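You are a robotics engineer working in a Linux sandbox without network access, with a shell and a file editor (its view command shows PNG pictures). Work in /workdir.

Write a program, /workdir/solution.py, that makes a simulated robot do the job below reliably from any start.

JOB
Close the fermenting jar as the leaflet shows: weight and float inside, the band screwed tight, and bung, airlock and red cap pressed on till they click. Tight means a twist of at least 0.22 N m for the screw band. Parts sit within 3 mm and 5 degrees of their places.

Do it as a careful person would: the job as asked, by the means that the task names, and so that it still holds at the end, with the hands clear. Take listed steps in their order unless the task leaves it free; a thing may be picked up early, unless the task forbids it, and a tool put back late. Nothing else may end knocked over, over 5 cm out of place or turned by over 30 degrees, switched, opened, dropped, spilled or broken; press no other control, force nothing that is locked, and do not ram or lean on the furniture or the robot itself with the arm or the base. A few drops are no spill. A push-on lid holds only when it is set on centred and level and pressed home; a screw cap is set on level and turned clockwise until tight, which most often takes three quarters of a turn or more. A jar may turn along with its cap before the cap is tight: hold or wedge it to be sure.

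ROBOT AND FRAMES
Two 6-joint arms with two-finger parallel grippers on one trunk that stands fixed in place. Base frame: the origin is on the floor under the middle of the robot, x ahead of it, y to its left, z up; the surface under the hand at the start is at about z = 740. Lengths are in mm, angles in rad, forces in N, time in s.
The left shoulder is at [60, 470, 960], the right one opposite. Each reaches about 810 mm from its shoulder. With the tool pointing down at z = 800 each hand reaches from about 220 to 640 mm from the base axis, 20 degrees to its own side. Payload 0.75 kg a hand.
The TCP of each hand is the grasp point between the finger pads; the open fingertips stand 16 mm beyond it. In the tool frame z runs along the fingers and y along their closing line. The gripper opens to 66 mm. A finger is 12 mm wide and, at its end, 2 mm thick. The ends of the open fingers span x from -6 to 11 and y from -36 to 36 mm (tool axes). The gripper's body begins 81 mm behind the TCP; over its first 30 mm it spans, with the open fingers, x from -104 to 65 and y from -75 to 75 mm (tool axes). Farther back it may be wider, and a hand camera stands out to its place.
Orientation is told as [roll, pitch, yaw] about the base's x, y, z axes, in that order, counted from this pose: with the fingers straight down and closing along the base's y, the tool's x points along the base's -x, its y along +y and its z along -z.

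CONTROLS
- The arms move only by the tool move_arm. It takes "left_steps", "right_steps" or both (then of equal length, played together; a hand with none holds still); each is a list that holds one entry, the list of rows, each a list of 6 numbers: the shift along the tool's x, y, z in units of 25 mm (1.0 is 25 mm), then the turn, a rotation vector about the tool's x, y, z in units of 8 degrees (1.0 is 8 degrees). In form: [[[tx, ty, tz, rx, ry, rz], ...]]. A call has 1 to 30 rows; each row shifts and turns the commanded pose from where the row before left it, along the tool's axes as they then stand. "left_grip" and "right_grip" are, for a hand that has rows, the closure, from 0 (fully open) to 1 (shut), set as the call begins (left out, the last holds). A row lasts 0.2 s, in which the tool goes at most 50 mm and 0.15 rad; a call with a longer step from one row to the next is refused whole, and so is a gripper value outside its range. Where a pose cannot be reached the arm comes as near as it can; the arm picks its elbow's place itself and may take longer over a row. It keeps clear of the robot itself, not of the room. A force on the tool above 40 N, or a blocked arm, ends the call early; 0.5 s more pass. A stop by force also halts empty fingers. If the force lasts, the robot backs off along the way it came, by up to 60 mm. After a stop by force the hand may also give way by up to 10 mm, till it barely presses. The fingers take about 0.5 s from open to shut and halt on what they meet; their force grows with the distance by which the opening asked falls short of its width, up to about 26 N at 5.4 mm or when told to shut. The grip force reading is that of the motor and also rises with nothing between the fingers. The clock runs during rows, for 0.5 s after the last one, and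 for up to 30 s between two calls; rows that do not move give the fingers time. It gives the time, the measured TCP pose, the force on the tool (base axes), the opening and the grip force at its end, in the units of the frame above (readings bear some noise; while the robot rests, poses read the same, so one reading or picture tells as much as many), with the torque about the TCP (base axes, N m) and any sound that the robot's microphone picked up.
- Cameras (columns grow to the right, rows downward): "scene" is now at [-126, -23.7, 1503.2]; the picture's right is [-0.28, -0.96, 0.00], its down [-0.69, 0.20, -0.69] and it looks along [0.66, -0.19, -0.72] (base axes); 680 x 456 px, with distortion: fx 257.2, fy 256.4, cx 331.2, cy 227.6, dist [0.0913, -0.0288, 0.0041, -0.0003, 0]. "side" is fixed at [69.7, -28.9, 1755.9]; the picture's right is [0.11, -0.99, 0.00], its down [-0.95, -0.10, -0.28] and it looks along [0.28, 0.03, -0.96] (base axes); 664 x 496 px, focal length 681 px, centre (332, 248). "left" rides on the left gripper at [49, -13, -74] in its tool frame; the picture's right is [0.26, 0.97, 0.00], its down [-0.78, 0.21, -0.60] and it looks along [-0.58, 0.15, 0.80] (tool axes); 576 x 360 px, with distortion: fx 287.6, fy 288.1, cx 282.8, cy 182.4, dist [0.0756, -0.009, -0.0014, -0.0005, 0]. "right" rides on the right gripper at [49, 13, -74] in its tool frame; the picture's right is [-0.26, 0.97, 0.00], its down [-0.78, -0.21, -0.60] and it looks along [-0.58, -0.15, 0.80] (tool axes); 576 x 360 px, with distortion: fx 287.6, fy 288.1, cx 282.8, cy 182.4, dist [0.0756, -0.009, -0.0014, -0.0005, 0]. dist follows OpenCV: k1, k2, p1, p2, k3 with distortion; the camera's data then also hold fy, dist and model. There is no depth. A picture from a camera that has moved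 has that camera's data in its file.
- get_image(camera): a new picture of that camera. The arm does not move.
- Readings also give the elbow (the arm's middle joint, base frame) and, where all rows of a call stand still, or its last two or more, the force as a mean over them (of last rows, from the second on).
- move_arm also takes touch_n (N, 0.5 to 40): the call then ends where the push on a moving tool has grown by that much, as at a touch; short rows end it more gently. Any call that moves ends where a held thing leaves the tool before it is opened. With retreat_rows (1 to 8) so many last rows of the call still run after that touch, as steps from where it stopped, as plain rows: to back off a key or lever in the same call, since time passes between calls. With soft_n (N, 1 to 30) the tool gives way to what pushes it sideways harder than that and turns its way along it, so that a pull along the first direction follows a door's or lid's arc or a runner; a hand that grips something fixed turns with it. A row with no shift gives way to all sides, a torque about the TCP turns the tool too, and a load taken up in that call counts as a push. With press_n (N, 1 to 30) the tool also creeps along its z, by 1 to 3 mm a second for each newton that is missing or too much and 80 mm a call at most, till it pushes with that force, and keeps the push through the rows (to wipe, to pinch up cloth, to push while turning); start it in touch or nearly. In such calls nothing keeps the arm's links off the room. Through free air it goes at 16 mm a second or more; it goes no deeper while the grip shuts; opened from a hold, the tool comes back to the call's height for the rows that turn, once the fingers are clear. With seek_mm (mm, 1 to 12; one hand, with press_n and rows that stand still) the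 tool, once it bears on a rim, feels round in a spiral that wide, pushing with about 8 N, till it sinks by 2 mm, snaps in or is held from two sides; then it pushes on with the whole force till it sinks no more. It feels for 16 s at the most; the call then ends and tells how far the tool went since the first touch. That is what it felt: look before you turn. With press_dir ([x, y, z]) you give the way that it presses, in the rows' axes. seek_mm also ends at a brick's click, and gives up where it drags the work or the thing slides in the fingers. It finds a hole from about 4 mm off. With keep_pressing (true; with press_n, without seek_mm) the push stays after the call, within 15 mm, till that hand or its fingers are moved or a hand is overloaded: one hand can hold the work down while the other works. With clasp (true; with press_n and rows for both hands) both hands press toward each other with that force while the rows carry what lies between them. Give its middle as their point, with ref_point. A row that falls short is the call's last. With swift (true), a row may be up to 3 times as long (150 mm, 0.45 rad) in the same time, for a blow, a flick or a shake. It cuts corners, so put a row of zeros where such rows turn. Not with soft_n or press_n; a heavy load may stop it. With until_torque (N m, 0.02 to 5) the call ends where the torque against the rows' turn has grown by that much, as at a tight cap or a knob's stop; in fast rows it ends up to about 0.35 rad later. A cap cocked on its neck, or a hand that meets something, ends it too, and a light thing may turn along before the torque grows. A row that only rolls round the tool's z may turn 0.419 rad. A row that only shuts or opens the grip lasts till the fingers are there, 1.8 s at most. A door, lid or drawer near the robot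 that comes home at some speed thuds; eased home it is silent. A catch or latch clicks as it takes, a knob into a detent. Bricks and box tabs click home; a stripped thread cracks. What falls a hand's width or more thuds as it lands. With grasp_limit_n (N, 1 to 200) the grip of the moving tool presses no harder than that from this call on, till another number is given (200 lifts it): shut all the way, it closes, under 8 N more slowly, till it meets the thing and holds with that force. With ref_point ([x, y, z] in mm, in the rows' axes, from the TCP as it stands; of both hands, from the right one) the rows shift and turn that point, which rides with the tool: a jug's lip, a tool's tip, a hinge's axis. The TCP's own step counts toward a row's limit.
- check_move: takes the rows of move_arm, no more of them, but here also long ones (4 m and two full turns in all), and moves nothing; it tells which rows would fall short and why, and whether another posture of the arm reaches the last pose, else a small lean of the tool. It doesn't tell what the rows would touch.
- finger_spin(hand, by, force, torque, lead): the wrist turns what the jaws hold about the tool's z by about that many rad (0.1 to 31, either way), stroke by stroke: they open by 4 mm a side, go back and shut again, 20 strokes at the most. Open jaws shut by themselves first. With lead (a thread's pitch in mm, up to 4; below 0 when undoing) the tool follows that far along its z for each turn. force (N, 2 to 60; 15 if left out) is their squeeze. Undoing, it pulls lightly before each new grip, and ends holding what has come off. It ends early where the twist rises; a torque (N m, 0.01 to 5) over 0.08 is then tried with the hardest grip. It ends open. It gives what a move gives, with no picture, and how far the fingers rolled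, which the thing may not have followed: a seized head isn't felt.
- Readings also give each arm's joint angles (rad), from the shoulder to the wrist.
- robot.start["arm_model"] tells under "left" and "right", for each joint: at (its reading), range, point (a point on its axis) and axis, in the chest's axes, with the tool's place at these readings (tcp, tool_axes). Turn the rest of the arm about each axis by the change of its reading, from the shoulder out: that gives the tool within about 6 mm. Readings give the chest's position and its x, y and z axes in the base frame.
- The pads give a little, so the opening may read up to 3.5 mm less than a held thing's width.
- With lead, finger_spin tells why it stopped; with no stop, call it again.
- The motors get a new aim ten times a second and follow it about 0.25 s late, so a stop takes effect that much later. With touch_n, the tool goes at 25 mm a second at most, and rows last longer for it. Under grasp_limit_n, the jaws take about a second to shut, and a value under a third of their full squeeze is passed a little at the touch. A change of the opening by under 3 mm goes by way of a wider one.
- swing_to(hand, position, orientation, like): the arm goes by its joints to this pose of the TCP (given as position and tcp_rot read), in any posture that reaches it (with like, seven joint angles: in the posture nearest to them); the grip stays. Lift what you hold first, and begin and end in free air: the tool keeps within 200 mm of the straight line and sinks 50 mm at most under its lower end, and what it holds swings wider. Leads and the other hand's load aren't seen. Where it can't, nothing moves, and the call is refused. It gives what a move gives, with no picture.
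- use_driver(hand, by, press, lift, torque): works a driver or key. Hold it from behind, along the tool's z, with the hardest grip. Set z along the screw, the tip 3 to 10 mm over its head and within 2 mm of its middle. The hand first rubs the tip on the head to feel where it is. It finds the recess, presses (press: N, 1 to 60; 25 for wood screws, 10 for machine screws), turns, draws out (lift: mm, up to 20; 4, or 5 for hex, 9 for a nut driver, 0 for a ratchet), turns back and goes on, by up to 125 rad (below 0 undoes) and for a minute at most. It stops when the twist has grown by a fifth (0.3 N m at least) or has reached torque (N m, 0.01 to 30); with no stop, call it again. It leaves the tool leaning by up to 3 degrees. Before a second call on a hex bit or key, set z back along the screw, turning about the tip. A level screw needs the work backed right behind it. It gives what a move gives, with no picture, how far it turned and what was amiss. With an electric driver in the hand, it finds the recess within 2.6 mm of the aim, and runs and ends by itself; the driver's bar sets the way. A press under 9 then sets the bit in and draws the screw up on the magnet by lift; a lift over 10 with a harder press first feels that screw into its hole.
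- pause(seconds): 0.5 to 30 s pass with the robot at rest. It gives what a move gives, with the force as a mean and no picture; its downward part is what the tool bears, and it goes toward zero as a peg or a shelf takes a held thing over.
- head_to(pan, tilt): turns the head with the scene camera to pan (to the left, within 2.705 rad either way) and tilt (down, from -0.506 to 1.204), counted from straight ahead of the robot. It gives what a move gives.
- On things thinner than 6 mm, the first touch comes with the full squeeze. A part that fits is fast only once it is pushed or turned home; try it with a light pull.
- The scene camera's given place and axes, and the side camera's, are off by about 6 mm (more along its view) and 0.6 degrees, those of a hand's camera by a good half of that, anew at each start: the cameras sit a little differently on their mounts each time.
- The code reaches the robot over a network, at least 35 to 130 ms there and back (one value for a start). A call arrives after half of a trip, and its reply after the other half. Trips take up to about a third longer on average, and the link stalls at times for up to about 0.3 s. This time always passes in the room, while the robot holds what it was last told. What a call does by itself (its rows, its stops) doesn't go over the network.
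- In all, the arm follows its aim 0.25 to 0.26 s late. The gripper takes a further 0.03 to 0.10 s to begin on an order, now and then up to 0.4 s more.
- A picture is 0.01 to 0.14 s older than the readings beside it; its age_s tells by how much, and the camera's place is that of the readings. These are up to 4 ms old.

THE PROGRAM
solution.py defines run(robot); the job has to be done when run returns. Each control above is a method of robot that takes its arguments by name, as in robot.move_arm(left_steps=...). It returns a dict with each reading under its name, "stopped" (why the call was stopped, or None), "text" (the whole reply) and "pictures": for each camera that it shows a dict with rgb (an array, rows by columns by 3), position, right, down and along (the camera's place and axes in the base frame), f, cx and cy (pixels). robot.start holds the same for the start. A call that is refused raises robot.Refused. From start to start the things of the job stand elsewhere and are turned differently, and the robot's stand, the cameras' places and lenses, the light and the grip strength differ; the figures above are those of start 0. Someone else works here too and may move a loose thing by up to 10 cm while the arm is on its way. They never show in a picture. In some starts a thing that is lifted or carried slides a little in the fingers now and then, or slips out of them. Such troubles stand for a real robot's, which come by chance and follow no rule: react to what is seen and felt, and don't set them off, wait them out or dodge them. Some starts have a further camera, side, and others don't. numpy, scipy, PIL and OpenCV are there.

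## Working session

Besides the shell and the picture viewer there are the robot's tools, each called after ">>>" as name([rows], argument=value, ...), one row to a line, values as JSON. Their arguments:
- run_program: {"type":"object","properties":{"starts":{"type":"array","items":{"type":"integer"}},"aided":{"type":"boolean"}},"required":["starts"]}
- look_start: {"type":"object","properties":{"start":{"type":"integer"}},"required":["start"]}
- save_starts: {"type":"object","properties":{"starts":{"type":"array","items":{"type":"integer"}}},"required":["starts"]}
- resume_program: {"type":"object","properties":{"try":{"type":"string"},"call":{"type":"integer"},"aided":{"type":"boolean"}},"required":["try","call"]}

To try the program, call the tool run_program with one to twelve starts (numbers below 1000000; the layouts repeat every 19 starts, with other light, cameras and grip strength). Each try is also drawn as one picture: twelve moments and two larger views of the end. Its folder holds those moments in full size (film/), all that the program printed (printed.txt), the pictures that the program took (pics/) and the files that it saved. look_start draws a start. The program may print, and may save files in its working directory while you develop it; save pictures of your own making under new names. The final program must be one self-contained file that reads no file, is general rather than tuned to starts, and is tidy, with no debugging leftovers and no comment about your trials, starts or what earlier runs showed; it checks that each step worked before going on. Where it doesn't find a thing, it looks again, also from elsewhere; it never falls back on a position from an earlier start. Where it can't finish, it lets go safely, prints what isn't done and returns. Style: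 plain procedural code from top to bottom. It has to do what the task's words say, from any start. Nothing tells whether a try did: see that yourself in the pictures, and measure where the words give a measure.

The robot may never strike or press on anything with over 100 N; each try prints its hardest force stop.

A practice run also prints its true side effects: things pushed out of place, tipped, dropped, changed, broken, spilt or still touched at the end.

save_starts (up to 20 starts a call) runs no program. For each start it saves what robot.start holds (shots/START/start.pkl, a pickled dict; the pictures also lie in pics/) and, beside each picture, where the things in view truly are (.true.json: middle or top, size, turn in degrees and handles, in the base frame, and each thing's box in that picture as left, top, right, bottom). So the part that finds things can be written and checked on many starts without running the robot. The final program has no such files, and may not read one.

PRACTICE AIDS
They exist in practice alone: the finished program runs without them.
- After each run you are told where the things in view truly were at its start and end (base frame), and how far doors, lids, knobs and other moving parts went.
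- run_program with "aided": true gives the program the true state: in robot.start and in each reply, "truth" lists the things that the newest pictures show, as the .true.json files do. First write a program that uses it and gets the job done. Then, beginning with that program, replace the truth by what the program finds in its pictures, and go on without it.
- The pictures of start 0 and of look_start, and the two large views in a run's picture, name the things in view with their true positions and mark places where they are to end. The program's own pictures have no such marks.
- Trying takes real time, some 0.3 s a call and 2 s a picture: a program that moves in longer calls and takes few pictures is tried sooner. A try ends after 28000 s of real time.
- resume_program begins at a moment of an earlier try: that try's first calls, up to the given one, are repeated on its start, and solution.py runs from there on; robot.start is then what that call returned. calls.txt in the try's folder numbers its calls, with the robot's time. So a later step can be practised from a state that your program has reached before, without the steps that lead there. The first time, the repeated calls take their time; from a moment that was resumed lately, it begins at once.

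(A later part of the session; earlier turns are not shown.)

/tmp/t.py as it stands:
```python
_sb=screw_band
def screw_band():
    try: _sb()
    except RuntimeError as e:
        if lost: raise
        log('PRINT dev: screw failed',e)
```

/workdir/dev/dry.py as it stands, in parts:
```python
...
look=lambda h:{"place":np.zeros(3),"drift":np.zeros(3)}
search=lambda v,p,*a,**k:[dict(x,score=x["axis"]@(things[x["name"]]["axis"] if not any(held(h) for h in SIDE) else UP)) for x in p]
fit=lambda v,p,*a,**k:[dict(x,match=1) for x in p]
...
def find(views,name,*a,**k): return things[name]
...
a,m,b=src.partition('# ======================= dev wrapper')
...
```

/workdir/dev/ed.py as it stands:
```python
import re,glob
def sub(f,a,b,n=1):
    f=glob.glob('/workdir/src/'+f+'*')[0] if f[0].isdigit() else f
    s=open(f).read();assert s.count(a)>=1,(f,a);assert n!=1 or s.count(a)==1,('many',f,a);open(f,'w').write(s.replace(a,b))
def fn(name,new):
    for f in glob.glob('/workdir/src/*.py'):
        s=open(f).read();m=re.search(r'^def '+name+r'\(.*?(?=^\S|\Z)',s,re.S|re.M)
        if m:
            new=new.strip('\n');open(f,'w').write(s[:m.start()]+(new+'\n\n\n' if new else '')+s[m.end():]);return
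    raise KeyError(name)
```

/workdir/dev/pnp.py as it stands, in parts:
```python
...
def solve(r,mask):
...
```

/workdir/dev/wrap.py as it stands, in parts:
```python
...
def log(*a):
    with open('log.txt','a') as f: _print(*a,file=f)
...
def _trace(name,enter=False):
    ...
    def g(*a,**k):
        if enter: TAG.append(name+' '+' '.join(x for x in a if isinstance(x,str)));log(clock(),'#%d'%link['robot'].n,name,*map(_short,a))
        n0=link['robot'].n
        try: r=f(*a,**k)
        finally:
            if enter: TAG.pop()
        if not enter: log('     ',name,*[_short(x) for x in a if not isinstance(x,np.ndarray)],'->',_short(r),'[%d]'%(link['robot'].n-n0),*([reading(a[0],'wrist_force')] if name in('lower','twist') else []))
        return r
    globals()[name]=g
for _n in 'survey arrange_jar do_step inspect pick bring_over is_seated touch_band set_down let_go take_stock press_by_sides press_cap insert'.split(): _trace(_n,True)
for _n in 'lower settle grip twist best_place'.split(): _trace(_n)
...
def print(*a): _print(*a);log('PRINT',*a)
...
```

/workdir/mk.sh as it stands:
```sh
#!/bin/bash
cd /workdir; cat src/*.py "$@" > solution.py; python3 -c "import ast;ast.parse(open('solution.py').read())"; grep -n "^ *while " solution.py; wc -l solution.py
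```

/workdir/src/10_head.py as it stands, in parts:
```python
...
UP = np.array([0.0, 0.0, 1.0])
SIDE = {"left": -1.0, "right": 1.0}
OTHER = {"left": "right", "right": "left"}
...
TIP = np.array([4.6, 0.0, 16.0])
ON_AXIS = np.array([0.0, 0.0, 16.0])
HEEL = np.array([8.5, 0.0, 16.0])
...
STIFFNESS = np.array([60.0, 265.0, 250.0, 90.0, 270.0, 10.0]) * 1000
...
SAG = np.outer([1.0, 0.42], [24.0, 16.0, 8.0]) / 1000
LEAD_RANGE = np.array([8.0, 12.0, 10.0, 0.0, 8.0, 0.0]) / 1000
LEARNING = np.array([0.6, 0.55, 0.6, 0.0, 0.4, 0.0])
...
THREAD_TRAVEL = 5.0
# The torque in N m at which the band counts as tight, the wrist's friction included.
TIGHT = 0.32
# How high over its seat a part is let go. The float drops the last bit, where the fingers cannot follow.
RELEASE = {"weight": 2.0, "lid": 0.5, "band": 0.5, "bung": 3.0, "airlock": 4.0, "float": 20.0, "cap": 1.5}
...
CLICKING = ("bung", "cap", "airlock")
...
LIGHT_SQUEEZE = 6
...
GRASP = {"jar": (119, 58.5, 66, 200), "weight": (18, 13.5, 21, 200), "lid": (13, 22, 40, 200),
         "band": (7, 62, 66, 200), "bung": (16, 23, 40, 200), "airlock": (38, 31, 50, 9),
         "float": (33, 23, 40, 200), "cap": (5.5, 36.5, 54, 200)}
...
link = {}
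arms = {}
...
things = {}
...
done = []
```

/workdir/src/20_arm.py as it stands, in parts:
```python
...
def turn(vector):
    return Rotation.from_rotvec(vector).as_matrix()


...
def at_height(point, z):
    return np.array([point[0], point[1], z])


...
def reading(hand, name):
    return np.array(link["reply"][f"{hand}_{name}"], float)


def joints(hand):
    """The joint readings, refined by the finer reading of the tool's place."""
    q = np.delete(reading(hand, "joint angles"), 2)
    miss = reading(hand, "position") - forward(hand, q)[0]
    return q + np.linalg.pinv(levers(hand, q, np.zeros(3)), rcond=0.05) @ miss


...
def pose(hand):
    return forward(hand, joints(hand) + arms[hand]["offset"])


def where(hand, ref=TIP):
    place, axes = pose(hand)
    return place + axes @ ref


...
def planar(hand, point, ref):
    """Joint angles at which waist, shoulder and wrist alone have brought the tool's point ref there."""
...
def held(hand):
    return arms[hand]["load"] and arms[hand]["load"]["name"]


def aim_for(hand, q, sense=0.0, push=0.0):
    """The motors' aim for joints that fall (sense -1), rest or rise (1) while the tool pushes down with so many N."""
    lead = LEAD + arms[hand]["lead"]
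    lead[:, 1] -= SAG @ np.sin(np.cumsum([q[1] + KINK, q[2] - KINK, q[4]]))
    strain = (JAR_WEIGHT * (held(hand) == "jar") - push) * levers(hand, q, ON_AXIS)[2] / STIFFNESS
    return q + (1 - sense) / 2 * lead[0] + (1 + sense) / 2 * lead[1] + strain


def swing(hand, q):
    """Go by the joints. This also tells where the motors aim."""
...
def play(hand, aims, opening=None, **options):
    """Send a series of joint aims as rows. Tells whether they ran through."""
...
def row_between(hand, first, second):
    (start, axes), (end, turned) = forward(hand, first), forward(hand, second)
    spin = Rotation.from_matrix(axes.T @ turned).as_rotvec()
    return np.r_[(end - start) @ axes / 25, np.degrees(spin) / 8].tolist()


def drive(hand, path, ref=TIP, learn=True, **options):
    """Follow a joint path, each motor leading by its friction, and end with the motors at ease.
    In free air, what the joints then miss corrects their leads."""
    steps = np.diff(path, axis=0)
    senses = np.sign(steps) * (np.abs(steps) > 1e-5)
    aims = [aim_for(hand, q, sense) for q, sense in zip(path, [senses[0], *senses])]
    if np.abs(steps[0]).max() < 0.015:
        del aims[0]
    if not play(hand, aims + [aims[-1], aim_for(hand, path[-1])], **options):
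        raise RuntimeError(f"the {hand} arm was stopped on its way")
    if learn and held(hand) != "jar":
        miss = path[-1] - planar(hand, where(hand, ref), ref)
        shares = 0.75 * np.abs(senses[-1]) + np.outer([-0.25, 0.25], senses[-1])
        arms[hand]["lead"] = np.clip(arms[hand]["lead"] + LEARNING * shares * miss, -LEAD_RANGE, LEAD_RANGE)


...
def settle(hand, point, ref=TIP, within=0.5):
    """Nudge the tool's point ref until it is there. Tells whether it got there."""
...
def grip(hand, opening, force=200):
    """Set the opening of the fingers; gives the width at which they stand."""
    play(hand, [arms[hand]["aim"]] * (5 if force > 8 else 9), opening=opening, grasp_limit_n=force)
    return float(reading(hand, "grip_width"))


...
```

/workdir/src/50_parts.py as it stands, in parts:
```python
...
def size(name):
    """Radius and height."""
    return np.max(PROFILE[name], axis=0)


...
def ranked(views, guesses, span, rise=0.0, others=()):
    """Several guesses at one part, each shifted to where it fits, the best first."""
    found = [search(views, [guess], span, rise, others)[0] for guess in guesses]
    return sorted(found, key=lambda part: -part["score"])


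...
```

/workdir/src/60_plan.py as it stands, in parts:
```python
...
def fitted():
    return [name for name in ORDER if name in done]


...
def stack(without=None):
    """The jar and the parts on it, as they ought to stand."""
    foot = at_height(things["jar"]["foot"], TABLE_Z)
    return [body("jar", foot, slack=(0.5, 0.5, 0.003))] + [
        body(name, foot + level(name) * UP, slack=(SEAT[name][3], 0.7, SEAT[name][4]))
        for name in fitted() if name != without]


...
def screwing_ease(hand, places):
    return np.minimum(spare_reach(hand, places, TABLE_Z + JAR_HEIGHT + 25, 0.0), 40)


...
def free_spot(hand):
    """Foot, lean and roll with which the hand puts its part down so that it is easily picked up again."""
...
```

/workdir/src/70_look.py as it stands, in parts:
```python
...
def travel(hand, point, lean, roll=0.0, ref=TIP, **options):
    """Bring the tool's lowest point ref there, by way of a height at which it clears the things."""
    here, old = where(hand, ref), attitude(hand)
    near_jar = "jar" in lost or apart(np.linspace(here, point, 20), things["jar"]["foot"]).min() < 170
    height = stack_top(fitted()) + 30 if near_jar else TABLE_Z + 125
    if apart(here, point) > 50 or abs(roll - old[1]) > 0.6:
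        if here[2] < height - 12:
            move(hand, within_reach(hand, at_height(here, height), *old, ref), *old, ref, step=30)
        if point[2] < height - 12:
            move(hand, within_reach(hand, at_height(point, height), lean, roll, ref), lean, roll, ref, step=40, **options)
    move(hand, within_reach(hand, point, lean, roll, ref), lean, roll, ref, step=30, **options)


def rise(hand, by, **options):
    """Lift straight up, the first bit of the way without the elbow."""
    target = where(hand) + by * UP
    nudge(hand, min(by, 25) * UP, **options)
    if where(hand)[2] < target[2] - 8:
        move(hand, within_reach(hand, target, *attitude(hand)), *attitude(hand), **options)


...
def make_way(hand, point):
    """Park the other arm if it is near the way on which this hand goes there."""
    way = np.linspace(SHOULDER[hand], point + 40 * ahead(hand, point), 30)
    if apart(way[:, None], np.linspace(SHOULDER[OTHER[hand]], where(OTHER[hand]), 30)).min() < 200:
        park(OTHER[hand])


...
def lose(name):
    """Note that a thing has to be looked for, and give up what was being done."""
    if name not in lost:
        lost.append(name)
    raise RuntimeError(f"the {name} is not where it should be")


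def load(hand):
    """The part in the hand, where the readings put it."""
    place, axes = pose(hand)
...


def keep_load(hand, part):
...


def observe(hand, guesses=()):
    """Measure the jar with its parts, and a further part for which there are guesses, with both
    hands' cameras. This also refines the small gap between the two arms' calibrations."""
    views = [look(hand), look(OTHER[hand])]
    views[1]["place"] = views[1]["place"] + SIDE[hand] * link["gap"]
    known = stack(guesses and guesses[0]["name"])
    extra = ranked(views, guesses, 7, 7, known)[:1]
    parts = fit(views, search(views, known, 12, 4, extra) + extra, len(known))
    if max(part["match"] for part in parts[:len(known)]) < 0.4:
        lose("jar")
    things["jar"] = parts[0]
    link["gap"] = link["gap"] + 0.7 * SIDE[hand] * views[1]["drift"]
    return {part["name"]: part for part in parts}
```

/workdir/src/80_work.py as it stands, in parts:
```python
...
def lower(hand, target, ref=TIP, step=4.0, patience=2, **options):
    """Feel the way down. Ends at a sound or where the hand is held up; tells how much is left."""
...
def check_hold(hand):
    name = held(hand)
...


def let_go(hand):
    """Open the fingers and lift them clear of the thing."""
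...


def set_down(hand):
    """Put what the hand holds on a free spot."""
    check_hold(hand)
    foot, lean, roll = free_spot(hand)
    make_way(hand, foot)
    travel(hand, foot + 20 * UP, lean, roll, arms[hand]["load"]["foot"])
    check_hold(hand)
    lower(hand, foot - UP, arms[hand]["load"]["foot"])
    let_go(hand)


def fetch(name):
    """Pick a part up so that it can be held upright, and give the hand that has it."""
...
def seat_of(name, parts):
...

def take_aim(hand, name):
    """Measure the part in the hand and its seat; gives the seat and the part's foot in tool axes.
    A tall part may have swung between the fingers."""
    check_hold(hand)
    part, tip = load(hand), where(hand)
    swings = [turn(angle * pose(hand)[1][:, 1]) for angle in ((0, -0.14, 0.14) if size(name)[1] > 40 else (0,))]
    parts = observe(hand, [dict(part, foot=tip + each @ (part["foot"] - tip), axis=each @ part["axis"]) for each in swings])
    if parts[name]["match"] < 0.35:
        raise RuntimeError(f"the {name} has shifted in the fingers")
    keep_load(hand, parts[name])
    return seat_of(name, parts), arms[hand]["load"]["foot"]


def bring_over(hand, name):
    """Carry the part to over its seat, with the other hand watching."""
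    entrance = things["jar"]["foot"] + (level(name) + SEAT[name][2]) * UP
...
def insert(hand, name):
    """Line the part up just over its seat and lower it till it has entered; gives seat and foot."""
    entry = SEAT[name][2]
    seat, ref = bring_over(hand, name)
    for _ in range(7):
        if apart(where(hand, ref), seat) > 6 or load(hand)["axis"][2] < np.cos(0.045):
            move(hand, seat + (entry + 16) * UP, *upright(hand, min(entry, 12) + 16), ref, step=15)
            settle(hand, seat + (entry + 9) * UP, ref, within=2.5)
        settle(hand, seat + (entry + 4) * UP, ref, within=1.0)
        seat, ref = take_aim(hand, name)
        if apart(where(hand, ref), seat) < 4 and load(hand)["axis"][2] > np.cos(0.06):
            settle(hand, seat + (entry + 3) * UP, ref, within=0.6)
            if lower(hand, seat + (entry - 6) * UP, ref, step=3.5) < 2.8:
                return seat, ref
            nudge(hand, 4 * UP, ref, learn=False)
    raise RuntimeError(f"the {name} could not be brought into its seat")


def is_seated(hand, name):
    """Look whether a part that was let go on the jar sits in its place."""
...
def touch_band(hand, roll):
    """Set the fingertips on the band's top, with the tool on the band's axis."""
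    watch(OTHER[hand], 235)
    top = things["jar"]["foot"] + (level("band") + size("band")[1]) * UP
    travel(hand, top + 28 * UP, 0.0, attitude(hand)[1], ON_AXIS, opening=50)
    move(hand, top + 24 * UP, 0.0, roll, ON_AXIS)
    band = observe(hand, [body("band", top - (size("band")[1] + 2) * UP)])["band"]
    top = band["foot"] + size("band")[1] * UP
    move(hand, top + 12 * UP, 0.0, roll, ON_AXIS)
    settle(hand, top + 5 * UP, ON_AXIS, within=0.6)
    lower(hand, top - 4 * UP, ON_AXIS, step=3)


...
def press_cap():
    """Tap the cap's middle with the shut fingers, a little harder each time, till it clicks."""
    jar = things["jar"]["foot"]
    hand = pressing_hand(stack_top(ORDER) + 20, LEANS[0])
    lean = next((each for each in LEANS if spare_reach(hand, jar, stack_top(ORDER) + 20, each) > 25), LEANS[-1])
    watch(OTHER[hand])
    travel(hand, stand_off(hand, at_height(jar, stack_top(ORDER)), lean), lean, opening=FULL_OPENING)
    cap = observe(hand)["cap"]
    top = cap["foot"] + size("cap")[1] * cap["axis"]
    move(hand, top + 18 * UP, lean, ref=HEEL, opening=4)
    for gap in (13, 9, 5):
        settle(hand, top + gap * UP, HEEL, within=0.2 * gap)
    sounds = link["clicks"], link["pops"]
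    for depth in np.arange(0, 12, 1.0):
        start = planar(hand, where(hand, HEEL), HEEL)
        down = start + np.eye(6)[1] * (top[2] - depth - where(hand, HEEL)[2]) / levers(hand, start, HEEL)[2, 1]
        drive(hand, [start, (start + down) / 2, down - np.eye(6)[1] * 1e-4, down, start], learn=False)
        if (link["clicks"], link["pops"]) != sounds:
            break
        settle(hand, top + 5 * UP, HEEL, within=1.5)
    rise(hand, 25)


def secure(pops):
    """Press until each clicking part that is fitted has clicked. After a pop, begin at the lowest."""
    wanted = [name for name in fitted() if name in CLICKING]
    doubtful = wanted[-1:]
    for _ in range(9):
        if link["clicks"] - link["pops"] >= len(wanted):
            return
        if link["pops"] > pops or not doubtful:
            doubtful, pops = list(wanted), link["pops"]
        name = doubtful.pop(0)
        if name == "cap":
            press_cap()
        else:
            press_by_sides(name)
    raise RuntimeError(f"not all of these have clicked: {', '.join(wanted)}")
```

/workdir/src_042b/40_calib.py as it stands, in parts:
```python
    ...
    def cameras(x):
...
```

```bash
cd /workdir && cp -r src src_045 && cat > /tmp/e.py <<'E'
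exec(open('dev/ed.py').read())
sub('10','LEAD_RANGE = np.array([8.0, 12.0, 10.0, 0.0, 8.0, 0.0]) / 1000','LEAD_RANGE = np.array([12.0, 14.0, 20.0, 0.0, 16.0, 0.0]) / 1000')
sub('10','''# The torque in N m at which the band counts as tight, the wrist's friction included.
TIGHT = 0.32
''','''# The torques in N m at which the band counts as snug and as tight, the wrist's friction included.
SNUG, TIGHT = 0.135, 0.33
# The tool is rocked by these angles while it tightens the band, so that both fingertips come to bear.
ROCKS = (0.0, 0.0, 0.015, -0.015, 0.03, -0.03, 0.0)
''')
sub('10','"airlock": (38, 31, 50, 9)','"airlock": (38, 31, 50, 20)')
sub('20','shares = 0.75 * np.abs(senses[-1]) + np.outer([-0.25, 0.25], senses[-1])','shares = 0.75 + np.outer([-0.25, 0.25], senses[-1])')
sub('70','''    """Bring the tool's lowest point ref there, by way of a height at which it clears the things."""
''','''    """Bring the tool's lowest point ref there, by way of a height at which it clears the things.
    Large leads mean that the motors' aim has drifted, so it is set anew."""
    if (np.abs(arms[hand]["lead"].mean(axis=0)) > 0.7 * LEAD_RANGE).any():
        arms[hand]["lead"] *= 0
        swing(hand, planar(hand, where(hand), TIP))
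''')
fn('observe','''
def observe(hand, guesses=()):
    """Measure the jar with its parts, and a further part for which there are guesses, with both
    hands' cameras. This also refines the small gap between the two arms' calibrations."""
    views = [look(hand), look(OTHER[hand])]
    views[1]["place"] = views[1]["place"] + SIDE[hand] * link["gap"]
    known = search(views, stack(guesses and guesses[0]["name"]), 16, 4, guesses[:1])
    shift = at_height(known[0]["foot"] - things["jar"]["foot"], 0) * (not held(hand))
    extra = ranked(views, [dict(guess, foot=guess["foot"] + shift) for guess in guesses], 7, 7, known)[:1]
    parts = fit(views, known + extra, len(known))
    if max(part["match"] for part in parts[:len(known)]) < 0.4:
        lose("jar")
    things["jar"] = parts[0]
    link["gap"] = link["gap"] + 0.7 * SIDE[hand] * views[1]["drift"]
    return {part["name"]: part for part in parts}
''')
fn('take_aim','''
def take_aim(hand, name):
    """Measure the part in the hand and its seat; gives the seat and the part's foot in tool axes.
    A tall part may have swung or slid far between the fingers."""
    check_hold(hand)
    part, tip, tall = load(hand), where(hand), size(name)[1] > 40
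    swings = [turn(angle * pose(hand)[1][:, 1]) for angle in (0, -0.14, 0.14)[:1 + 2 * tall]]
    slides = np.arange(0, size(name)[1] - GRASP[name][0], 13)
    parts = observe(hand, [dict(part, foot=tip + each @ (part["foot"] - slide * UP - tip), axis=each @ part["axis"])
                           for each in swings for slide in slides])
    if parts[name]["match"] < 0.35:
        raise RuntimeError(f"the {name} has shifted in the fingers")
    keep_load(hand, parts[name])
    return seat_of(name, parts), arms[hand]["load"]["foot"]
''')
fn('set_down','''
def set_down(hand):
    """Put what the hand holds on a free spot."""
    check_hold(hand)
    foot, lean, roll = free_spot(hand)
    make_way(hand, foot)
    travel(hand, foot + 30 * UP, lean, roll, arms[hand]["load"]["foot"])
    check_hold(hand)
    left = lower(hand, foot - UP, arms[hand]["load"]["foot"])
    keep_load(hand, dict(load(hand), foot=load(hand)["foot"] - (left - 1) * UP))
    let_go(hand)
''')
sub('80','''    seat, ref = bring_over(hand, name)
    for _ in range(7):''','''    seat, ref = bring_over(hand, name)
    if name == "airlock":
        grip(hand, 0, 1.5 * LIGHT_SQUEEZE)
    for _ in range(7):''')
sub('80','''    lower(hand, top - 4 * UP, ON_AXIS, step=3)
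''','''    if not 1 < lower(hand, top - 4 * UP, ON_AXIS, step=3) < 7:
        raise RuntimeError("the fingertips did not come to rest on the band")
''')
fn('twist','''
def twist(hand, q, angle, push, rock=0.0):
    """Turn the tool on clockwise from the joints q while it pushes down; gives the torque in N m."""
    q[5] += SIDE[hand] * angle
    rates = np.array([row_between(hand, q, q + step) for step in np.eye(6) * 1e-5]).T / 1e-5
    aim = aim_for(hand, q + np.linalg.solve(rates, np.eye(6)[3] * np.degrees(rock) / 8), push=push)
    if not play(hand, [aim] * 3):
        raise RuntimeError(f"the {hand} arm was stopped at the band")
    strain = SIDE[hand] * (aim[5] - joints(hand)[5]) * STIFFNESS[5] / 1000
    return (strain + reading(hand, "wrist_torque")[2]) / 2


def stroke(hand, roll):
    """Turn the band from that roll of the tool on, and tighten it once it is snug. Tells whether it is tight."""
    touch_band(hand, roll)
    q, tight = planar(hand, where(hand, ON_AXIS), ON_AXIS), 0
    twist(hand, q, 0.0, 11)
    twist(hand, q, 0.0, 22)
    if any(twist(hand, q, 0.3, 22) > SNUG for _ in np.arange(roll, 2.1, 0.3)):
        twist(hand, q, 0.0, 31)
        for rock in ROCKS:
            tight += twist(hand, q, 0.07, 31, rock) > TIGHT
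            if tight == 2:
                break
    twist(hand, q, -0.03, 22)
    twist(hand, q, 0.0, 0)
    rise(hand, 30)
    return tight == 2
''')
fn('screw_band','''
def screw_band():
    """Turn the band with the fingertips on its top, till it is tight. Their push holds the jar against the table."""
    hand = max(SIDE, key=lambda each: screwing_ease(each, things["jar"]["foot"]))
    if not any(stroke(hand, roll) for roll in (-2.9, -2.9, -1.6, -0.6)):
        raise RuntimeError("the band did not come tight")
    done.append("screwing")
    if not is_seated(hand, "band"):
        done.remove("screwing")
        raise RuntimeError("the band is not screwed down")
''')
sub('80','wanted = [name for name in fitted() if name in CLICKING]\n    doubtful = wanted[-1:]','wanted = [name for name in CLICKING if name in done]\n    doubtful = [name for name in fitted() if name in CLICKING][-1:]')
sub('80','for depth in np.arange(0, 12, 1.0):','for depth in (*np.arange(-2.8, 2, 0.7), *range(2, 10)):')
sub('80','for gap in (13, 9, 5):','for gap in (13, 9, 6):')
sub('80','settle(hand, top + 5 * UP, HEEL, within=1.5)','settle(hand, top + 6 * UP, HEEL, within=1.2)')
E
python3 /tmp/e.py && python3 - <<'E'
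exec(open('/workdir/dev/ed.py').read())
sub('/workdir/dev/wrap.py',"*([reading(a[0],'wrist_force')] if name in('lower','twist') else []))","*([reading(a[0],'wrist_force')] if name in('lower','twist') else []),*(['M%.2f'%(reading(a[0],'wrist_torque')@pose(a[0])[1][:,0])] if name=='twist' else []))")
E
cat > dev/tw.py <<'E'
import sys,re,glob
for d in sorted(glob.glob('runs/'+sys.argv[1])):
    o=''
    for l in open(d+'/log.txt'):
        if 'touch_band' in l and l[0].isdigit(): o+=' |'+l.split()[3][0]+l.split()[4]+': ';n=0
        m=re.search(r'twist \w+ (\S+) (\S+) (\S+ )?-> (\S+) \[\d\] \[(.*)\] (M\S+)',l)
        if m: n+=m[1]=='0.30'
        if m and float(m[1])>0 and (float(m[4])>0.12 or m[3]): o+=f"{m[4][1:]}({','.join('%.0f'%float(x) for x in m[5].split())} {m[6]}) "
        if m and float(m[1])<0: o+='n%d'%n
    print(d[5:],o)
E
cat dev/dry.py | head -60; cat /tmp/t.py
```

```text
# python3 dev/dry.py S... : dry run of solution.py (with the dev wrapper) on an ideal robot with stubbed vision
import sys,os,glob,json,pickle,traceback,numpy as np
def layout(s):
    T={}
    for f in glob.glob(f'/workdir/shots/{s}/pics/*.true.json')+glob.glob(f'/workdir/shots/{s}/*.true.json'):
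        j=json.load(open(f));j=j['things'] if isinstance(j,dict) else j
        for t in j:
            if t['name'].split()[0] in('fermenting','pickling','airlock','screw','rubber'): T[t['name'].split()[-1]]=t
    return T
STUB='''
look=lambda h:{"place":np.zeros(3),"drift":np.zeros(3)}
search=lambda v,p,*a,**k:[dict(x,score=x["axis"]@(things[x["name"]]["axis"] if not any(held(h) for h in SIDE) else UP)) for x in p]
fit=lambda v,p,*a,**k:[dict(x,match=1) for x in p]
def get_bearings():
    board['pose']=np.array([*T['board']['centre'][:2],np.radians(T['board']['yaw'])])
    for n in PROFILE: things[n]=body(n,[*T[n]['centre'][:2],T[n]['foot_top_z'][0]])
    if 'lost' in globals(): lost.clear()
    exec(os.environ.get('SETUP',''))
def find(views,name,*a,**k): return things[name]
'''
class Fake:
    class Refused(Exception): pass
    def __init__(s,G,st):
        s.G=G;s.q={h:G['inverse'](h,G['park_place'](h),.2) for h in G['SIDE']};s.w={h:66. for h in s.q};s.n=0;s.t=0;s.start=s.rep(pictures=st['pictures']);s.snapped=set()
    def rep(s,**k):
        r=dict(stopped=None,clock=s.t,text='',**k);G=s.G
        for h in s.q: r.update({h+'_position':G['forward'](h,s.q[h])[0],h+'_joint angles':np.insert(s.q[h],2,0),h+'_grip_width':s.w[h],h+'_wrist_torque':[0,0,.7*(s.q[h][5]*G['SIDE'][h]>-.3)],h+'_wrist_force':[0,0,0],h+'_finger_force':0})
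        return r
    def head_to(s,**k): return s.rep()
    def pause(s,**k): return s.rep()
    def swing_to(s,hand,like,**k): a=np.delete(like,2);s.q[hand]=2*a-s.G['aim_for'](hand,a);return s.rep()
    def move_arm(s,**k):
        G=s.G;s.n+=1;h='left' if 'left_steps' in k else 'right';a=G['arms'][h]['aim'];q=a.copy()
        for _ in range(3): q=q+a-G['aim_for'](h,q)
        s.q[h]=q;s.t+=.6+.2*len(k[h+'_steps'][0]);assert np.isfinite(k[h+'_steps']).all()
        st=[f.name for f in traceback.extract_stack()]
        if h+'_grip' in k:
            s.w[h]=66*(1-k[h+'_grip'])
            if s.w[h]==0:
                f=sys._getframe()
                for _ in range(20):
                    if 'name' in f.f_locals and f.f_locals['name'] in G['GRASP']: s.w[h]=G['GRASP'][f.f_locals['name']][1];break
                    f=f.f_back or f
        return s.rep(heard='snap' if ('press_by_sides' in st and 'lower' in st) or ('press_cap' in st and not {'move','nudge'}&set(st)) else None)
src=open('/workdir/solution.py').read();os.makedirs('/tmp/dry',exist_ok=True);os.chdir('/tmp/dry')
a,m,b=src.partition('# ======================= dev wrapper')
for s in map(int,sys.argv[1:]):
    if os.path.exists('log.txt'): os.remove('log.txt')
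    G=dict(T=layout(s),os=os);exec(compile(a,'solution.py','exec'),G);exec(STUB,G);exec(m+b,G)
    r=Fake(G,pickle.load(open(f'/workdir/shots/{s}/start.pkl','rb')));G['run'](r);print(s,G['done'][-1:],r.n,int(r.t))
    if m:
        L=open('log.txt').read()
        if 'Traceback' in L: print(L[L.index('Traceback'):][-1200:])
_sb=screw_band
def screw_band():
    try: _sb()
    except RuntimeError as e:
        if lost: raise
        log('PRINT dev: screw failed',e)
```

```bash
cd /workdir && ./mk.sh dev/wrap.py && python3 dev/dry.py 0 5 7 12 && grep -n PRINT /tmp/dry/log.txt | head
```

```text
1584 solution.py
Trouble: the fingertips did not come to rest on the band
Trouble: the fingertips did not come to rest on the band
Trouble: the fingertips did not come to rest on the band
Trouble: the fingertips did not come to rest on the band
Trouble: the fingertips did not come to rest on the band
Not done: screwing, bung, airlock, float, cap
0 ['band'] 140 287
Trouble: the fingertips did not come to rest on the band
Trouble: the fingertips did not come to rest on the band
Trouble: the fingertips did not come to rest on the band
Trouble: the fingertips did not come to rest on the band
Trouble: the fingertips did not come to rest on the band
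Not done: screwing, bung, airlock, float, cap
5 ['band'] 146 301
Trouble: the fingertips did not come to rest on the band
Trouble: the fingertips did not come to rest on the band
Trouble: the fingertips did not come to rest on the band
Trouble: the fingertips did not come to rest on the band
Trouble: the fingertips did not come to rest on the band
Not done: screwing, bung, airlock, float, cap
7 ['band'] 144 315
Trouble: the fingertips did not come to rest on the band
Trouble: the fingertips did not come to rest on the band
Trouble: the fingertips did not come to rest on the band
Trouble: the fingertips did not come to rest on the band
Trouble: the fingertips did not come to rest on the band
Not done: screwing, bung, airlock, float, cap
12 ['band'] 130 279
149:PRINT Trouble: the fingertips did not come to rest on the band
170:PRINT Trouble: the fingertips did not come to rest on the band
191:PRINT Trouble: the fingertips did not come to rest on the band
212:PRINT Trouble: the fingertips did not come to rest on the band
233:PRINT Trouble: the fingertips did not come to rest on the band
234:PRINT Not done: screwing, bung, airlock, float, cap
```

```bash
cd /workdir && python3 - <<'E'
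exec(open('/workdir/dev/ed.py').read())
sub('/workdir/dev/dry.py',"def find(views,name,*a,**k): return things[name]\n","def find(views,name,*a,**k): return things[name]\n_lo=lower\ndef lower(h,t,ref=TIP,**k): return _lo(h,t,ref,**k)+4*(ref is ON_AXIS)\n")
E
python3 dev/dry.py 0 5 7 12 && grep -n PRINT /tmp/dry/log.txt | head
```

```text
0 ['cap'] 232 383
5 ['cap'] 243 403
7 ['cap'] 250 446
12 ['cap'] 232 394
```

>>> run_program(starts=[192,194,199,200,201,202,203,204,205,206,207,208], aided=true)

```text
start 192: the program ran to its end; ended at 638 s after 422 calls; force stops 0; side effects: none; picture: runs/046_start192/film.png
truly, at the start (base frame, mm): fermenting jar middle [481.0, 71.0, 807.0], turned -60.0 degrees; pickling weight middle [331.0, -68.0, 771.0], turned -84.0 degrees; airlock lid middle [411.0, -60.0, 767.0], turned -84.0 degrees; airlock float middle [332.0, -128.0, 779.0], turned -84.0 degrees; screw band middle [414.0, -145.0, 767.0], turned -84.0 degrees; rubber bung middle [380.0, -377.0, 752.0], turned -174.0 degrees; airlock middle [365.0, 135.0, 778.0], turned -109.0 degrees; airlock cap middle [349.0, -240.0, 764.0], turned -84.0 degrees; airlock parts board middle [379.0, -148.0, 749.0], turned -84.0 degrees; fermenting jar leaflet middle [703.0, 247.0, 873.0], turned -103.0 degrees
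truly, at the end (base frame, mm): fermenting jar middle [422.0, 67.0, 807.0], turned -74.0 degrees; pickling weight middle [420.0, 66.0, 852.0], turned -77.0 degrees; airlock lid middle [422.0, 67.0, 878.0], turned -87.0 degrees; airlock float middle [422.0, 65.0, 937.0], turned -63.0 degrees; screw band middle [422.0, 67.0, 871.0], turned 174.0 degrees; rubber bung middle [422.0, 67.0, 887.0], turned -136.0 degrees; airlock middle [422.0, 67.0, 925.0], turned -109.0 degrees; airlock cap middle [422.0, 67.0, 962.0], turned -69.0 degrees; airlock parts board middle [379.0, -148.0, 749.0], turned -84.0 degrees; shipping label middle [545.0, 720.0, 815.0], turned -90.0 degrees
Trouble: the band is not where it should be

start 194: the program ran to its end; ended at 555 s after 391 calls; force stops 0; side effects: none; picture: runs/046_start194/film.png
truly, at the start (base frame, mm): fermenting jar middle [337.0, 65.0, 807.0], turned 28.0 degrees; pickling weight middle [311.0, -224.0, 771.0], turned -82.0 degrees; airlock lid middle [390.0, -212.0, 767.0], turned -82.0 degrees; airlock float middle [314.0, -284.0, 779.0], turned -82.0 degrees; screw band middle [397.0, -297.0, 767.0], turned -82.0 degrees; rubber bung middle [482.0, -122.0, 752.0], turned -21.0 degrees; airlock middle [403.0, -34.0, 778.0], turned -53.0 degrees; airlock cap middle [335.0, -395.0, 764.0], turned -82.0 degrees; airlock parts board middle [362.0, -302.0, 749.0], turned -82.0 degrees
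truly, at the end (base frame, mm): fermenting jar middle [314.0, 60.0, 807.0], turned 17.0 degrees; pickling weight middle [316.0, 59.0, 852.0], turned -71.0 degrees; airlock lid middle [314.0, 60.0, 878.0], turned -61.0 degrees; airlock float middle [313.0, 60.0, 937.0], turned -56.0 degrees; screw band middle [314.0, 60.0, 871.0], turned -148.0 degrees; rubber bung middle [314.0, 60.0, 887.0], turned -1.0 degrees; airlock middle [314.0, 60.0, 925.0], turned -42.0 degrees; airlock cap middle [314.0, 60.0, 962.0], turned -34.0 degrees; airlock parts board middle [362.0, -302.0, 749.0], turned -82.0 degrees; shipping label middle [495.0, 620.0, 815.0], turned -90.0 degrees; label feeder middle [521.0, 620.0, 777.0], turned -90.0 degrees

start 199: the program ran to its end; ended at 723 s after 498 calls; force stops 1, the hardest at 40 N; side effects: none; picture: runs/046_start199/film.png
truly, at the start (base frame, mm): fermenting jar middle [357.0, 11.0, 807.0], turned -113.0 degrees; pickling weight middle [390.0, -125.0, 771.0], turned -90.0 degrees; airlock lid middle [470.0, -125.0, 767.0], turned -90.0 degrees; airlock float middle [385.0, -185.0, 779.0], turned -90.0 degrees; screw band middle [465.0, -210.0, 767.0], turned -90.0 degrees; rubber bung middle [390.0, -235.0, 758.0], turned -90.0 degrees; airlock middle [293.0, -260.0, 778.0], turned 119.0 degrees; airlock cap middle [390.0, -298.0, 764.0], turned -90.0 degrees; airlock parts board middle [430.0, -210.0, 749.0], turned -90.0 degrees; fermenting jar leaflet middle [752.0, 81.0, 873.0], turned -104.0 degrees
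truly, at the end (base frame, mm): fermenting jar middle [379.0, 30.0, 807.0], turned 128.0 degrees; pickling weight middle [380.0, 30.0, 852.0], turned 164.0 degrees; airlock lid middle [379.0, 30.0, 878.0], turned 167.0 degrees; airlock float middle [380.0, 32.0, 937.0], turned -73.0 degrees; screw band middle [379.0, 30.0, 871.0], turned 65.0 degrees; rubber bung middle [379.0, 30.0, 887.0], turned -67.0 degrees; airlock middle [379.0, 30.0, 925.0], turned 134.0 degrees; airlock cap middle [379.0, 30.0, 962.0], turned -59.0 degrees; airlock parts board middle [430.0, -210.0, 749.0], turned -90.0 degrees; shipping label middle [545.0, 670.0, 815.0], turned -90.0 degrees; label feeder middle [571.0, 670.0, 777.0], turned -90.0 degrees
Trouble: the left arm was stopped at the band

start 200: the program ran to its end; ended at 689 s after 477 calls; force stops 0; side effects: none; picture: runs/046_start200/film.png
truly, at the start (base frame, mm): fermenting jar middle [479.0, 200.0, 807.0], turned -86.0 degrees; pickling weight middle [303.0, -17.0, 771.0], turned -88.0 degrees; airlock lid middle [383.0, -14.0, 767.0], turned -88.0 degrees; airlock float middle [300.0, -77.0, 779.0], turned -88.0 degrees; screw band middle [381.0, -100.0, 767.0], turned -88.0 degrees; rubber bung middle [512.0, -67.0, 752.0], turned -26.0 degrees; airlock middle [518.0, -174.0, 778.0], turned 176.0 degrees; airlock cap middle [309.0, -190.0, 764.0], turned -88.0 degrees; airlock parts board middle [346.0, -101.0, 749.0], turned -88.0 degrees; fermenting jar leaflet middle [698.0, 256.0, 873.0], turned -78.0 degrees
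truly, at the end (base frame, mm): fermenting jar middle [352.0, 85.0, 807.0], turned -122.0 degrees; pickling weight middle [351.0, 86.0, 852.0], turned -105.0 degrees; airlock lid middle [353.0, 85.0, 878.0], turned -99.0 degrees; airlock float middle [353.0, 85.0, 937.0], turned -82.0 degrees; screw band middle [352.0, 85.0, 871.0], turned 157.0 degrees; rubber bung middle [353.0, 85.0, 887.0], turned -5.0 degrees; airlock middle [353.0, 85.0, 925.0], turned -155.0 degrees; airlock cap middle [352.0, 84.0, 962.0], turned -74.0 degrees; shipping label middle [495.0, 770.0, 815.0], turned -90.0 degrees

start 201: the program ran to its end; ended at 675 s after 476 calls; force stops 0; side effects: none; picture: runs/046_start201/film.png
truly, at the start (base frame, mm): fermenting jar middle [396.0, 228.0, 807.0], turned -142.0 degrees; pickling weight middle [305.0, -115.0, 771.0], turned -79.0 degrees; airlock lid middle [384.0, -101.0, 767.0], turned -79.0 degrees; airlock float middle [311.0, -175.0, 779.0], turned -79.0 degrees; screw band middle [395.0, -185.0, 767.0], turned -79.0 degrees; rubber bung middle [292.0, -9.0, 752.0], turned -149.0 degrees; airlock middle [420.0, -2.0, 778.0], turned -173.0 degrees; airlock cap middle [337.0, -285.0, 764.0], turned -79.0 degrees; airlock parts board middle [360.0, -191.0, 749.0], turned -79.0 degrees; fermenting jar leaflet middle [620.0, 142.0, 873.0], turned -81.0 degrees
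truly, at the end (base frame, mm): fermenting jar middle [330.0, 109.0, 807.0], turned -167.0 degrees; pickling weight middle [330.0, 109.0, 852.0], turned -72.0 degrees; airlock lid middle [330.0, 109.0, 878.0], turned -73.0 degrees; airlock float middle [331.0, 111.0, 937.0], turned -63.0 degrees; screw band middle [330.0, 109.0, 871.0], turned -161.0 degrees; rubber bung middle [330.0, 109.0, 887.0], turned -143.0 degrees; airlock middle [330.0, 109.0, 925.0], turned -160.0 degrees; airlock cap middle [330.0, 109.0, 962.0], turned -48.0 degrees; airlock parts board middle [360.0, -191.0, 749.0], turned -79.0 degrees; shipping label middle [445.0, 720.0, 815.0], turned -90.0 degrees; label feeder middle [471.0, 720.0, 777.0], turned -90.0 degrees
Trouble: the weight does not sit in its place

start 202: the program ran to its end; ended at 700 s after 466 calls; force stops 0; side effects: none; picture: runs/046_start202/film.png
truly, at the start (base frame, mm): fermenting jar middle [440.0, 88.0, 807.0], turned 105.0 degrees; pickling weight middle [306.0, -82.0, 771.0], turned -79.0 degrees; airlock lid middle [384.0, -66.0, 767.0], turned -79.0 degrees; airlock float middle [313.0, -142.0, 779.0], turned -79.0 degrees; screw band middle [396.0, -151.0, 767.0], turned -79.0 degrees; rubber bung middle [559.0, -95.0, 752.0], turned 96.0 degrees; airlock middle [569.0, -13.0, 778.0], turned -79.0 degrees; airlock cap middle [340.0, -252.0, 764.0], turned -79.0 degrees; airlock parts board middle [362.0, -158.0, 749.0], turned -79.0 degrees
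truly, at the end (base frame, mm): fermenting jar middle [446.0, 92.0, 807.0], turned 86.0 degrees; pickling weight middle [446.0, 92.0, 852.0], turned -77.0 degrees; airlock lid middle [447.0, 92.0, 878.0], turned -87.0 degrees; airlock float middle [446.0, 91.0, 937.0], turned -60.0 degrees; screw band middle [446.0, 92.0, 871.0], turned 174.0 degrees; rubber bung middle [447.0, 92.0, 887.0], turned -78.0 degrees; airlock middle [447.0, 92.0, 925.0], turned -65.0 degrees; airlock cap middle [447.0, 91.0, 962.0], turned -60.0 degrees; airlock parts board middle [362.0, -158.0, 749.0], turned -79.0 degrees; shipping label middle [545.0, 720.0, 815.0], turned -90.0 degrees
Trouble: the band is not where it should be
Trouble: the bung is not where it should be

start 203: the program ran to its end; ended at 608 s after 405 calls; force stops 0; side effects: none; picture: runs/046_start203/film.png
truly, at the start (base frame, mm): fermenting jar middle [395.0, 173.0, 807.0], turned 71.0 degrees; pickling weight middle [332.0, -17.0, 771.0], turned -101.0 degrees; airlock lid middle [411.0, -32.0, 767.0], turned -101.0 degrees; airlock float middle [316.0, -76.0, 779.0], turned -101.0 degrees; screw band middle [390.0, -115.0, 767.0], turned -101.0 degrees; rubber bung middle [538.0, 152.0, 752.0], turned -97.0 degrees; airlock middle [564.0, -270.0, 778.0], turned -168.0 degrees; airlock cap middle [301.0, -188.0, 764.0], turned -101.0 degrees; airlock parts board middle [356.0, -108.0, 749.0], turned -101.0 degrees
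truly, at the end (base frame, mm): fermenting jar middle [330.0, 132.0, 807.0], turned 58.0 degrees; pickling weight middle [330.0, 132.0, 852.0], turned -98.0 degrees; airlock lid middle [330.0, 132.0, 878.0], turned -94.0 degrees; airlock float middle [329.0, 132.0, 937.0], turned -88.0 degrees; screw band middle [330.0, 132.0, 871.0], turned 179.0 degrees; rubber bung middle [330.0, 132.0, 887.0], turned -117.0 degrees; airlock middle [330.0, 132.0, 925.0], turned -124.0 degrees; airlock cap middle [330.0, 132.0, 962.0], turned -77.0 degrees; shipping label middle [545.0, 720.0, 815.0], turned -90.0 degrees; airlock parts board middle [356.0, -108.0, 749.0], turned -101.0 degrees
Trouble: the cap is not where it should be

start 204: the program ran to its end; ended at 649 s after 461 calls; force stops 0; side effects: none; picture: runs/046_start204/film.png
truly, at the start (base frame, mm): fermenting jar middle [377.0, 96.0, 807.0], turned 91.0 degrees; pickling weight middle [335.0, -113.0, 771.0], turned -90.0 degrees; airlock lid middle [415.0, -114.0, 767.0], turned -90.0 degrees; airlock float middle [330.0, -173.0, 779.0], turned -90.0 degrees; screw band middle [410.0, -199.0, 767.0], turned -90.0 degrees; rubber bung middle [551.0, -110.0, 752.0], turned 107.0 degrees; airlock middle [455.0, 47.0, 778.0], turned -80.0 degrees; airlock cap middle [334.0, -286.0, 764.0], turned -90.0 degrees; airlock parts board middle [375.0, -199.0, 749.0], turned -90.0 degrees
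truly, at the end (base frame, mm): fermenting jar middle [320.0, 76.0, 807.0], turned 80.0 degrees; pickling weight middle [321.0, 77.0, 852.0], turned -83.0 degrees; airlock lid middle [321.0, 77.0, 878.0], turned -77.0 degrees; airlock float middle [319.0, 78.0, 937.0], turned -77.0 degrees; screw band middle [320.0, 76.0, 871.0], turned -165.0 degrees; rubber bung middle [321.0, 77.0, 887.0], turned 131.0 degrees; airlock middle [321.0, 77.0, 925.0], turned -66.0 degrees; airlock cap middle [321.0, 76.0, 962.0], turned -60.0 degrees; airlock parts board middle [375.0, -199.0, 749.0], turned -90.0 degrees; shipping label middle [545.0, 720.0, 815.0], turned -90.0 degrees

start 205: the program ran to its end; ended at 637 s after 425 calls; force stops 0; side effects: none; picture: runs/046_start205/film.png
truly, at the start (base frame, mm): fermenting jar middle [415.0, 114.0, 807.0], turned 130.0 degrees; pickling weight middle [288.0, -57.0, 771.0], turned -88.0 degrees; airlock lid middle [367.0, -54.0, 767.0], turned -88.0 degrees; airlock float middle [285.0, -117.0, 779.0], turned -88.0 degrees; screw band middle [366.0, -139.0, 767.0], turned -88.0 degrees; rubber bung middle [316.0, 175.0, 752.0], turned 69.0 degrees; airlock middle [523.0, -109.0, 778.0], turned -57.0 degrees; airlock cap middle [295.0, -230.0, 764.0], turned -88.0 degrees; airlock parts board middle [331.0, -140.0, 749.0], turned -88.0 degrees; fermenting jar leaflet middle [669.0, 217.0, 873.0], turned -96.0 degrees
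truly, at the end (base frame, mm): fermenting jar middle [386.0, 77.0, 807.0], turned 105.0 degrees; pickling weight middle [386.0, 78.0, 852.0], turned -76.0 degrees; airlock lid middle [387.0, 78.0, 878.0], turned -90.0 degrees; airlock float middle [386.0, 77.0, 937.0], turned -69.0 degrees; screw band middle [386.0, 77.0, 871.0], turned -177.0 degrees; rubber bung middle [387.0, 78.0, 887.0], turned 66.0 degrees; airlock middle [387.0, 78.0, 925.0], turned -34.0 degrees; airlock cap middle [387.0, 77.0, 962.0], turned -73.0 degrees; shipping label middle [495.0, 720.0, 815.0], turned -90.0 degrees; airlock parts board middle [331.0, -140.0, 749.0], turned -88.0 degrees; label feeder middle [521.0, 720.0, 777.0], turned -90.0 degrees
Trouble: the jar is not where it should be

start 206: the program ran to its end; ended at 707 s after 462 calls; force stops 0; side effects: none; picture: runs/046_start206/film.png
truly, at the start (base frame, mm): fermenting jar middle [495.0, 36.0, 807.0], turned -127.0 degrees; pickling weight middle [290.0, -18.0, 771.0], turned -90.0 degrees; airlock lid middle [370.0, -18.0, 767.0], turned -90.0 degrees; airlock float middle [284.0, -78.0, 779.0], turned -90.0 degrees; screw band middle [364.0, -103.0, 767.0], turned -90.0 degrees; rubber bung middle [479.0, -71.0, 752.0], turned 22.0 degrees; airlock middle [360.0, -388.0, 778.0], turned -85.0 degrees; airlock cap middle [289.0, -191.0, 764.0], turned -90.0 degrees; airlock parts board middle [329.0, -103.0, 749.0], turned -90.0 degrees
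truly, at the end (base frame, mm): fermenting jar middle [380.0, 82.0, 807.0], turned -179.0 degrees; pickling weight middle [380.0, 82.0, 852.0], turned -140.0 degrees; airlock lid middle [380.0, 82.0, 878.0], turned -137.0 degrees; airlock float middle [380.0, 79.0, 937.0], turned -73.0 degrees; screw band middle [380.0, 82.0, 871.0], turned 120.0 degrees; rubber bung middle [380.0, 82.0, 887.0], turned 39.0 degrees; airlock middle [380.0, 82.0, 925.0], turned -37.0 degrees; airlock cap middle [380.0, 82.0, 962.0], turned -73.0 degrees; shipping label middle [495.0, 720.0, 815.0], turned -90.0 degrees; airlock parts board middle [329.0, -103.0, 749.0], turned -90.0 degrees; label feeder middle [521.0, 720.0, 777.0], turned -90.0 degrees
Trouble: the cap is not where it should be

start 207: the program ran to its end; ended at 668 s after 392 calls; force stops 1, the hardest at 40 N; side effects: none; picture: runs/046_start207/film.png
truly, at the start (base frame, mm): fermenting jar middle [408.0, 171.0, 807.0], turned -108.0 degrees; pickling weight middle [360.0, -33.0, 771.0], turned -101.0 degrees; airlock lid middle [438.0, -48.0, 767.0], turned -101.0 degrees; airlock float middle [344.0, -91.0, 779.0], turned -101.0 degrees; screw band middle [418.0, -131.0, 767.0], turned -101.0 degrees; rubber bung middle [439.0, 58.0, 752.0], turned -165.0 degrees; airlock middle [385.0, 45.0, 778.0], turned -65.0 degrees; airlock cap middle [328.0, -203.0, 764.0], turned -101.0 degrees; airlock parts board middle [383.0, -124.0, 749.0], turned -101.0 degrees; fermenting jar leaflet middle [657.0, 163.0, 873.0], turned -92.0 degrees
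truly, at the end (base frame, mm): fermenting jar middle [344.0, 123.0, 807.0], turned -116.0 degrees; pickling weight middle [344.0, 124.0, 852.0], turned -91.0 degrees; airlock lid middle [343.0, 123.0, 878.0], turned -86.0 degrees; airlock float middle [344.0, -91.0, 779.0], turned -101.0 degrees; screw band middle [344.0, 123.0, 871.0], turned -175.0 degrees; rubber bung middle [343.0, 123.0, 887.0], turned -167.0 degrees; airlock middle [412.0, 122.0, 756.0], turned -7.0 degrees; airlock cap middle [328.0, -203.0, 764.0], turned -101.0 degrees; airlock parts board middle [383.0, -124.0, 749.0], turned -101.0 degrees; shipping label middle [495.0, 770.0, 815.0], turned -90.0 degrees
Trouble: the right arm was stopped on its way
Trouble: the bung is not where it should be
Trouble: the airlock is not where it should be
Trouble: the airlock is not where it should be
Trouble: the airlock is not where it should be
Trouble: the airlock is not where it should be
Trouble: the airlock is not where it should be
Not done: airlock, float, cap

start 208: the program ran to its end; ended at 842 s after 563 calls; force stops 1, the hardest at 40 N; side effects: none; picture: runs/046_start208/film.png
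truly, at the start (base frame, mm): fermenting jar middle [534.0, 166.0, 807.0], turned -126.0 degrees; pickling weight middle [386.0, -43.0, 771.0], turned -110.0 degrees; airlock lid middle [461.0, -70.0, 767.0], turned -110.0 degrees; airlock float middle [361.0, -98.0, 779.0], turned -110.0 degrees; screw band middle [428.0, -149.0, 767.0], turned -110.0 degrees; rubber bung middle [390.0, 125.0, 752.0], turned 153.0 degrees; airlock middle [570.0, -42.0, 778.0], turned 43.0 degrees; airlock cap middle [327.0, -206.0, 764.0], turned -110.0 degrees; airlock parts board middle [395.0, -137.0, 749.0], turned -110.0 degrees; fermenting jar leaflet middle [760.0, 84.0, 873.0], turned -91.0 degrees
truly, at the end (base frame, mm): fermenting jar middle [417.0, 69.0, 807.0], turned 99.0 degrees; pickling weight middle [419.0, 67.0, 852.0], turned 141.0 degrees; airlock lid middle [417.0, 69.0, 878.0], turned 147.0 degrees; airlock float middle [416.0, 68.0, 937.0], turned -113.0 degrees; screw band middle [417.0, 69.0, 871.0], turned 56.0 degrees; rubber bung middle [417.0, 69.0, 887.0], turned 153.0 degrees; airlock middle [417.0, 69.0, 925.0], turned 60.0 degrees; airlock cap middle [417.0, 68.0, 962.0], turned -97.0 degrees; airlock parts board middle [395.0, -137.0, 749.0], turned -110.0 degrees; shipping label middle [545.0, 720.0, 815.0], turned -90.0 degrees
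Trouble: the left arm was stopped at the band
Trouble: the float is not where it should be
```

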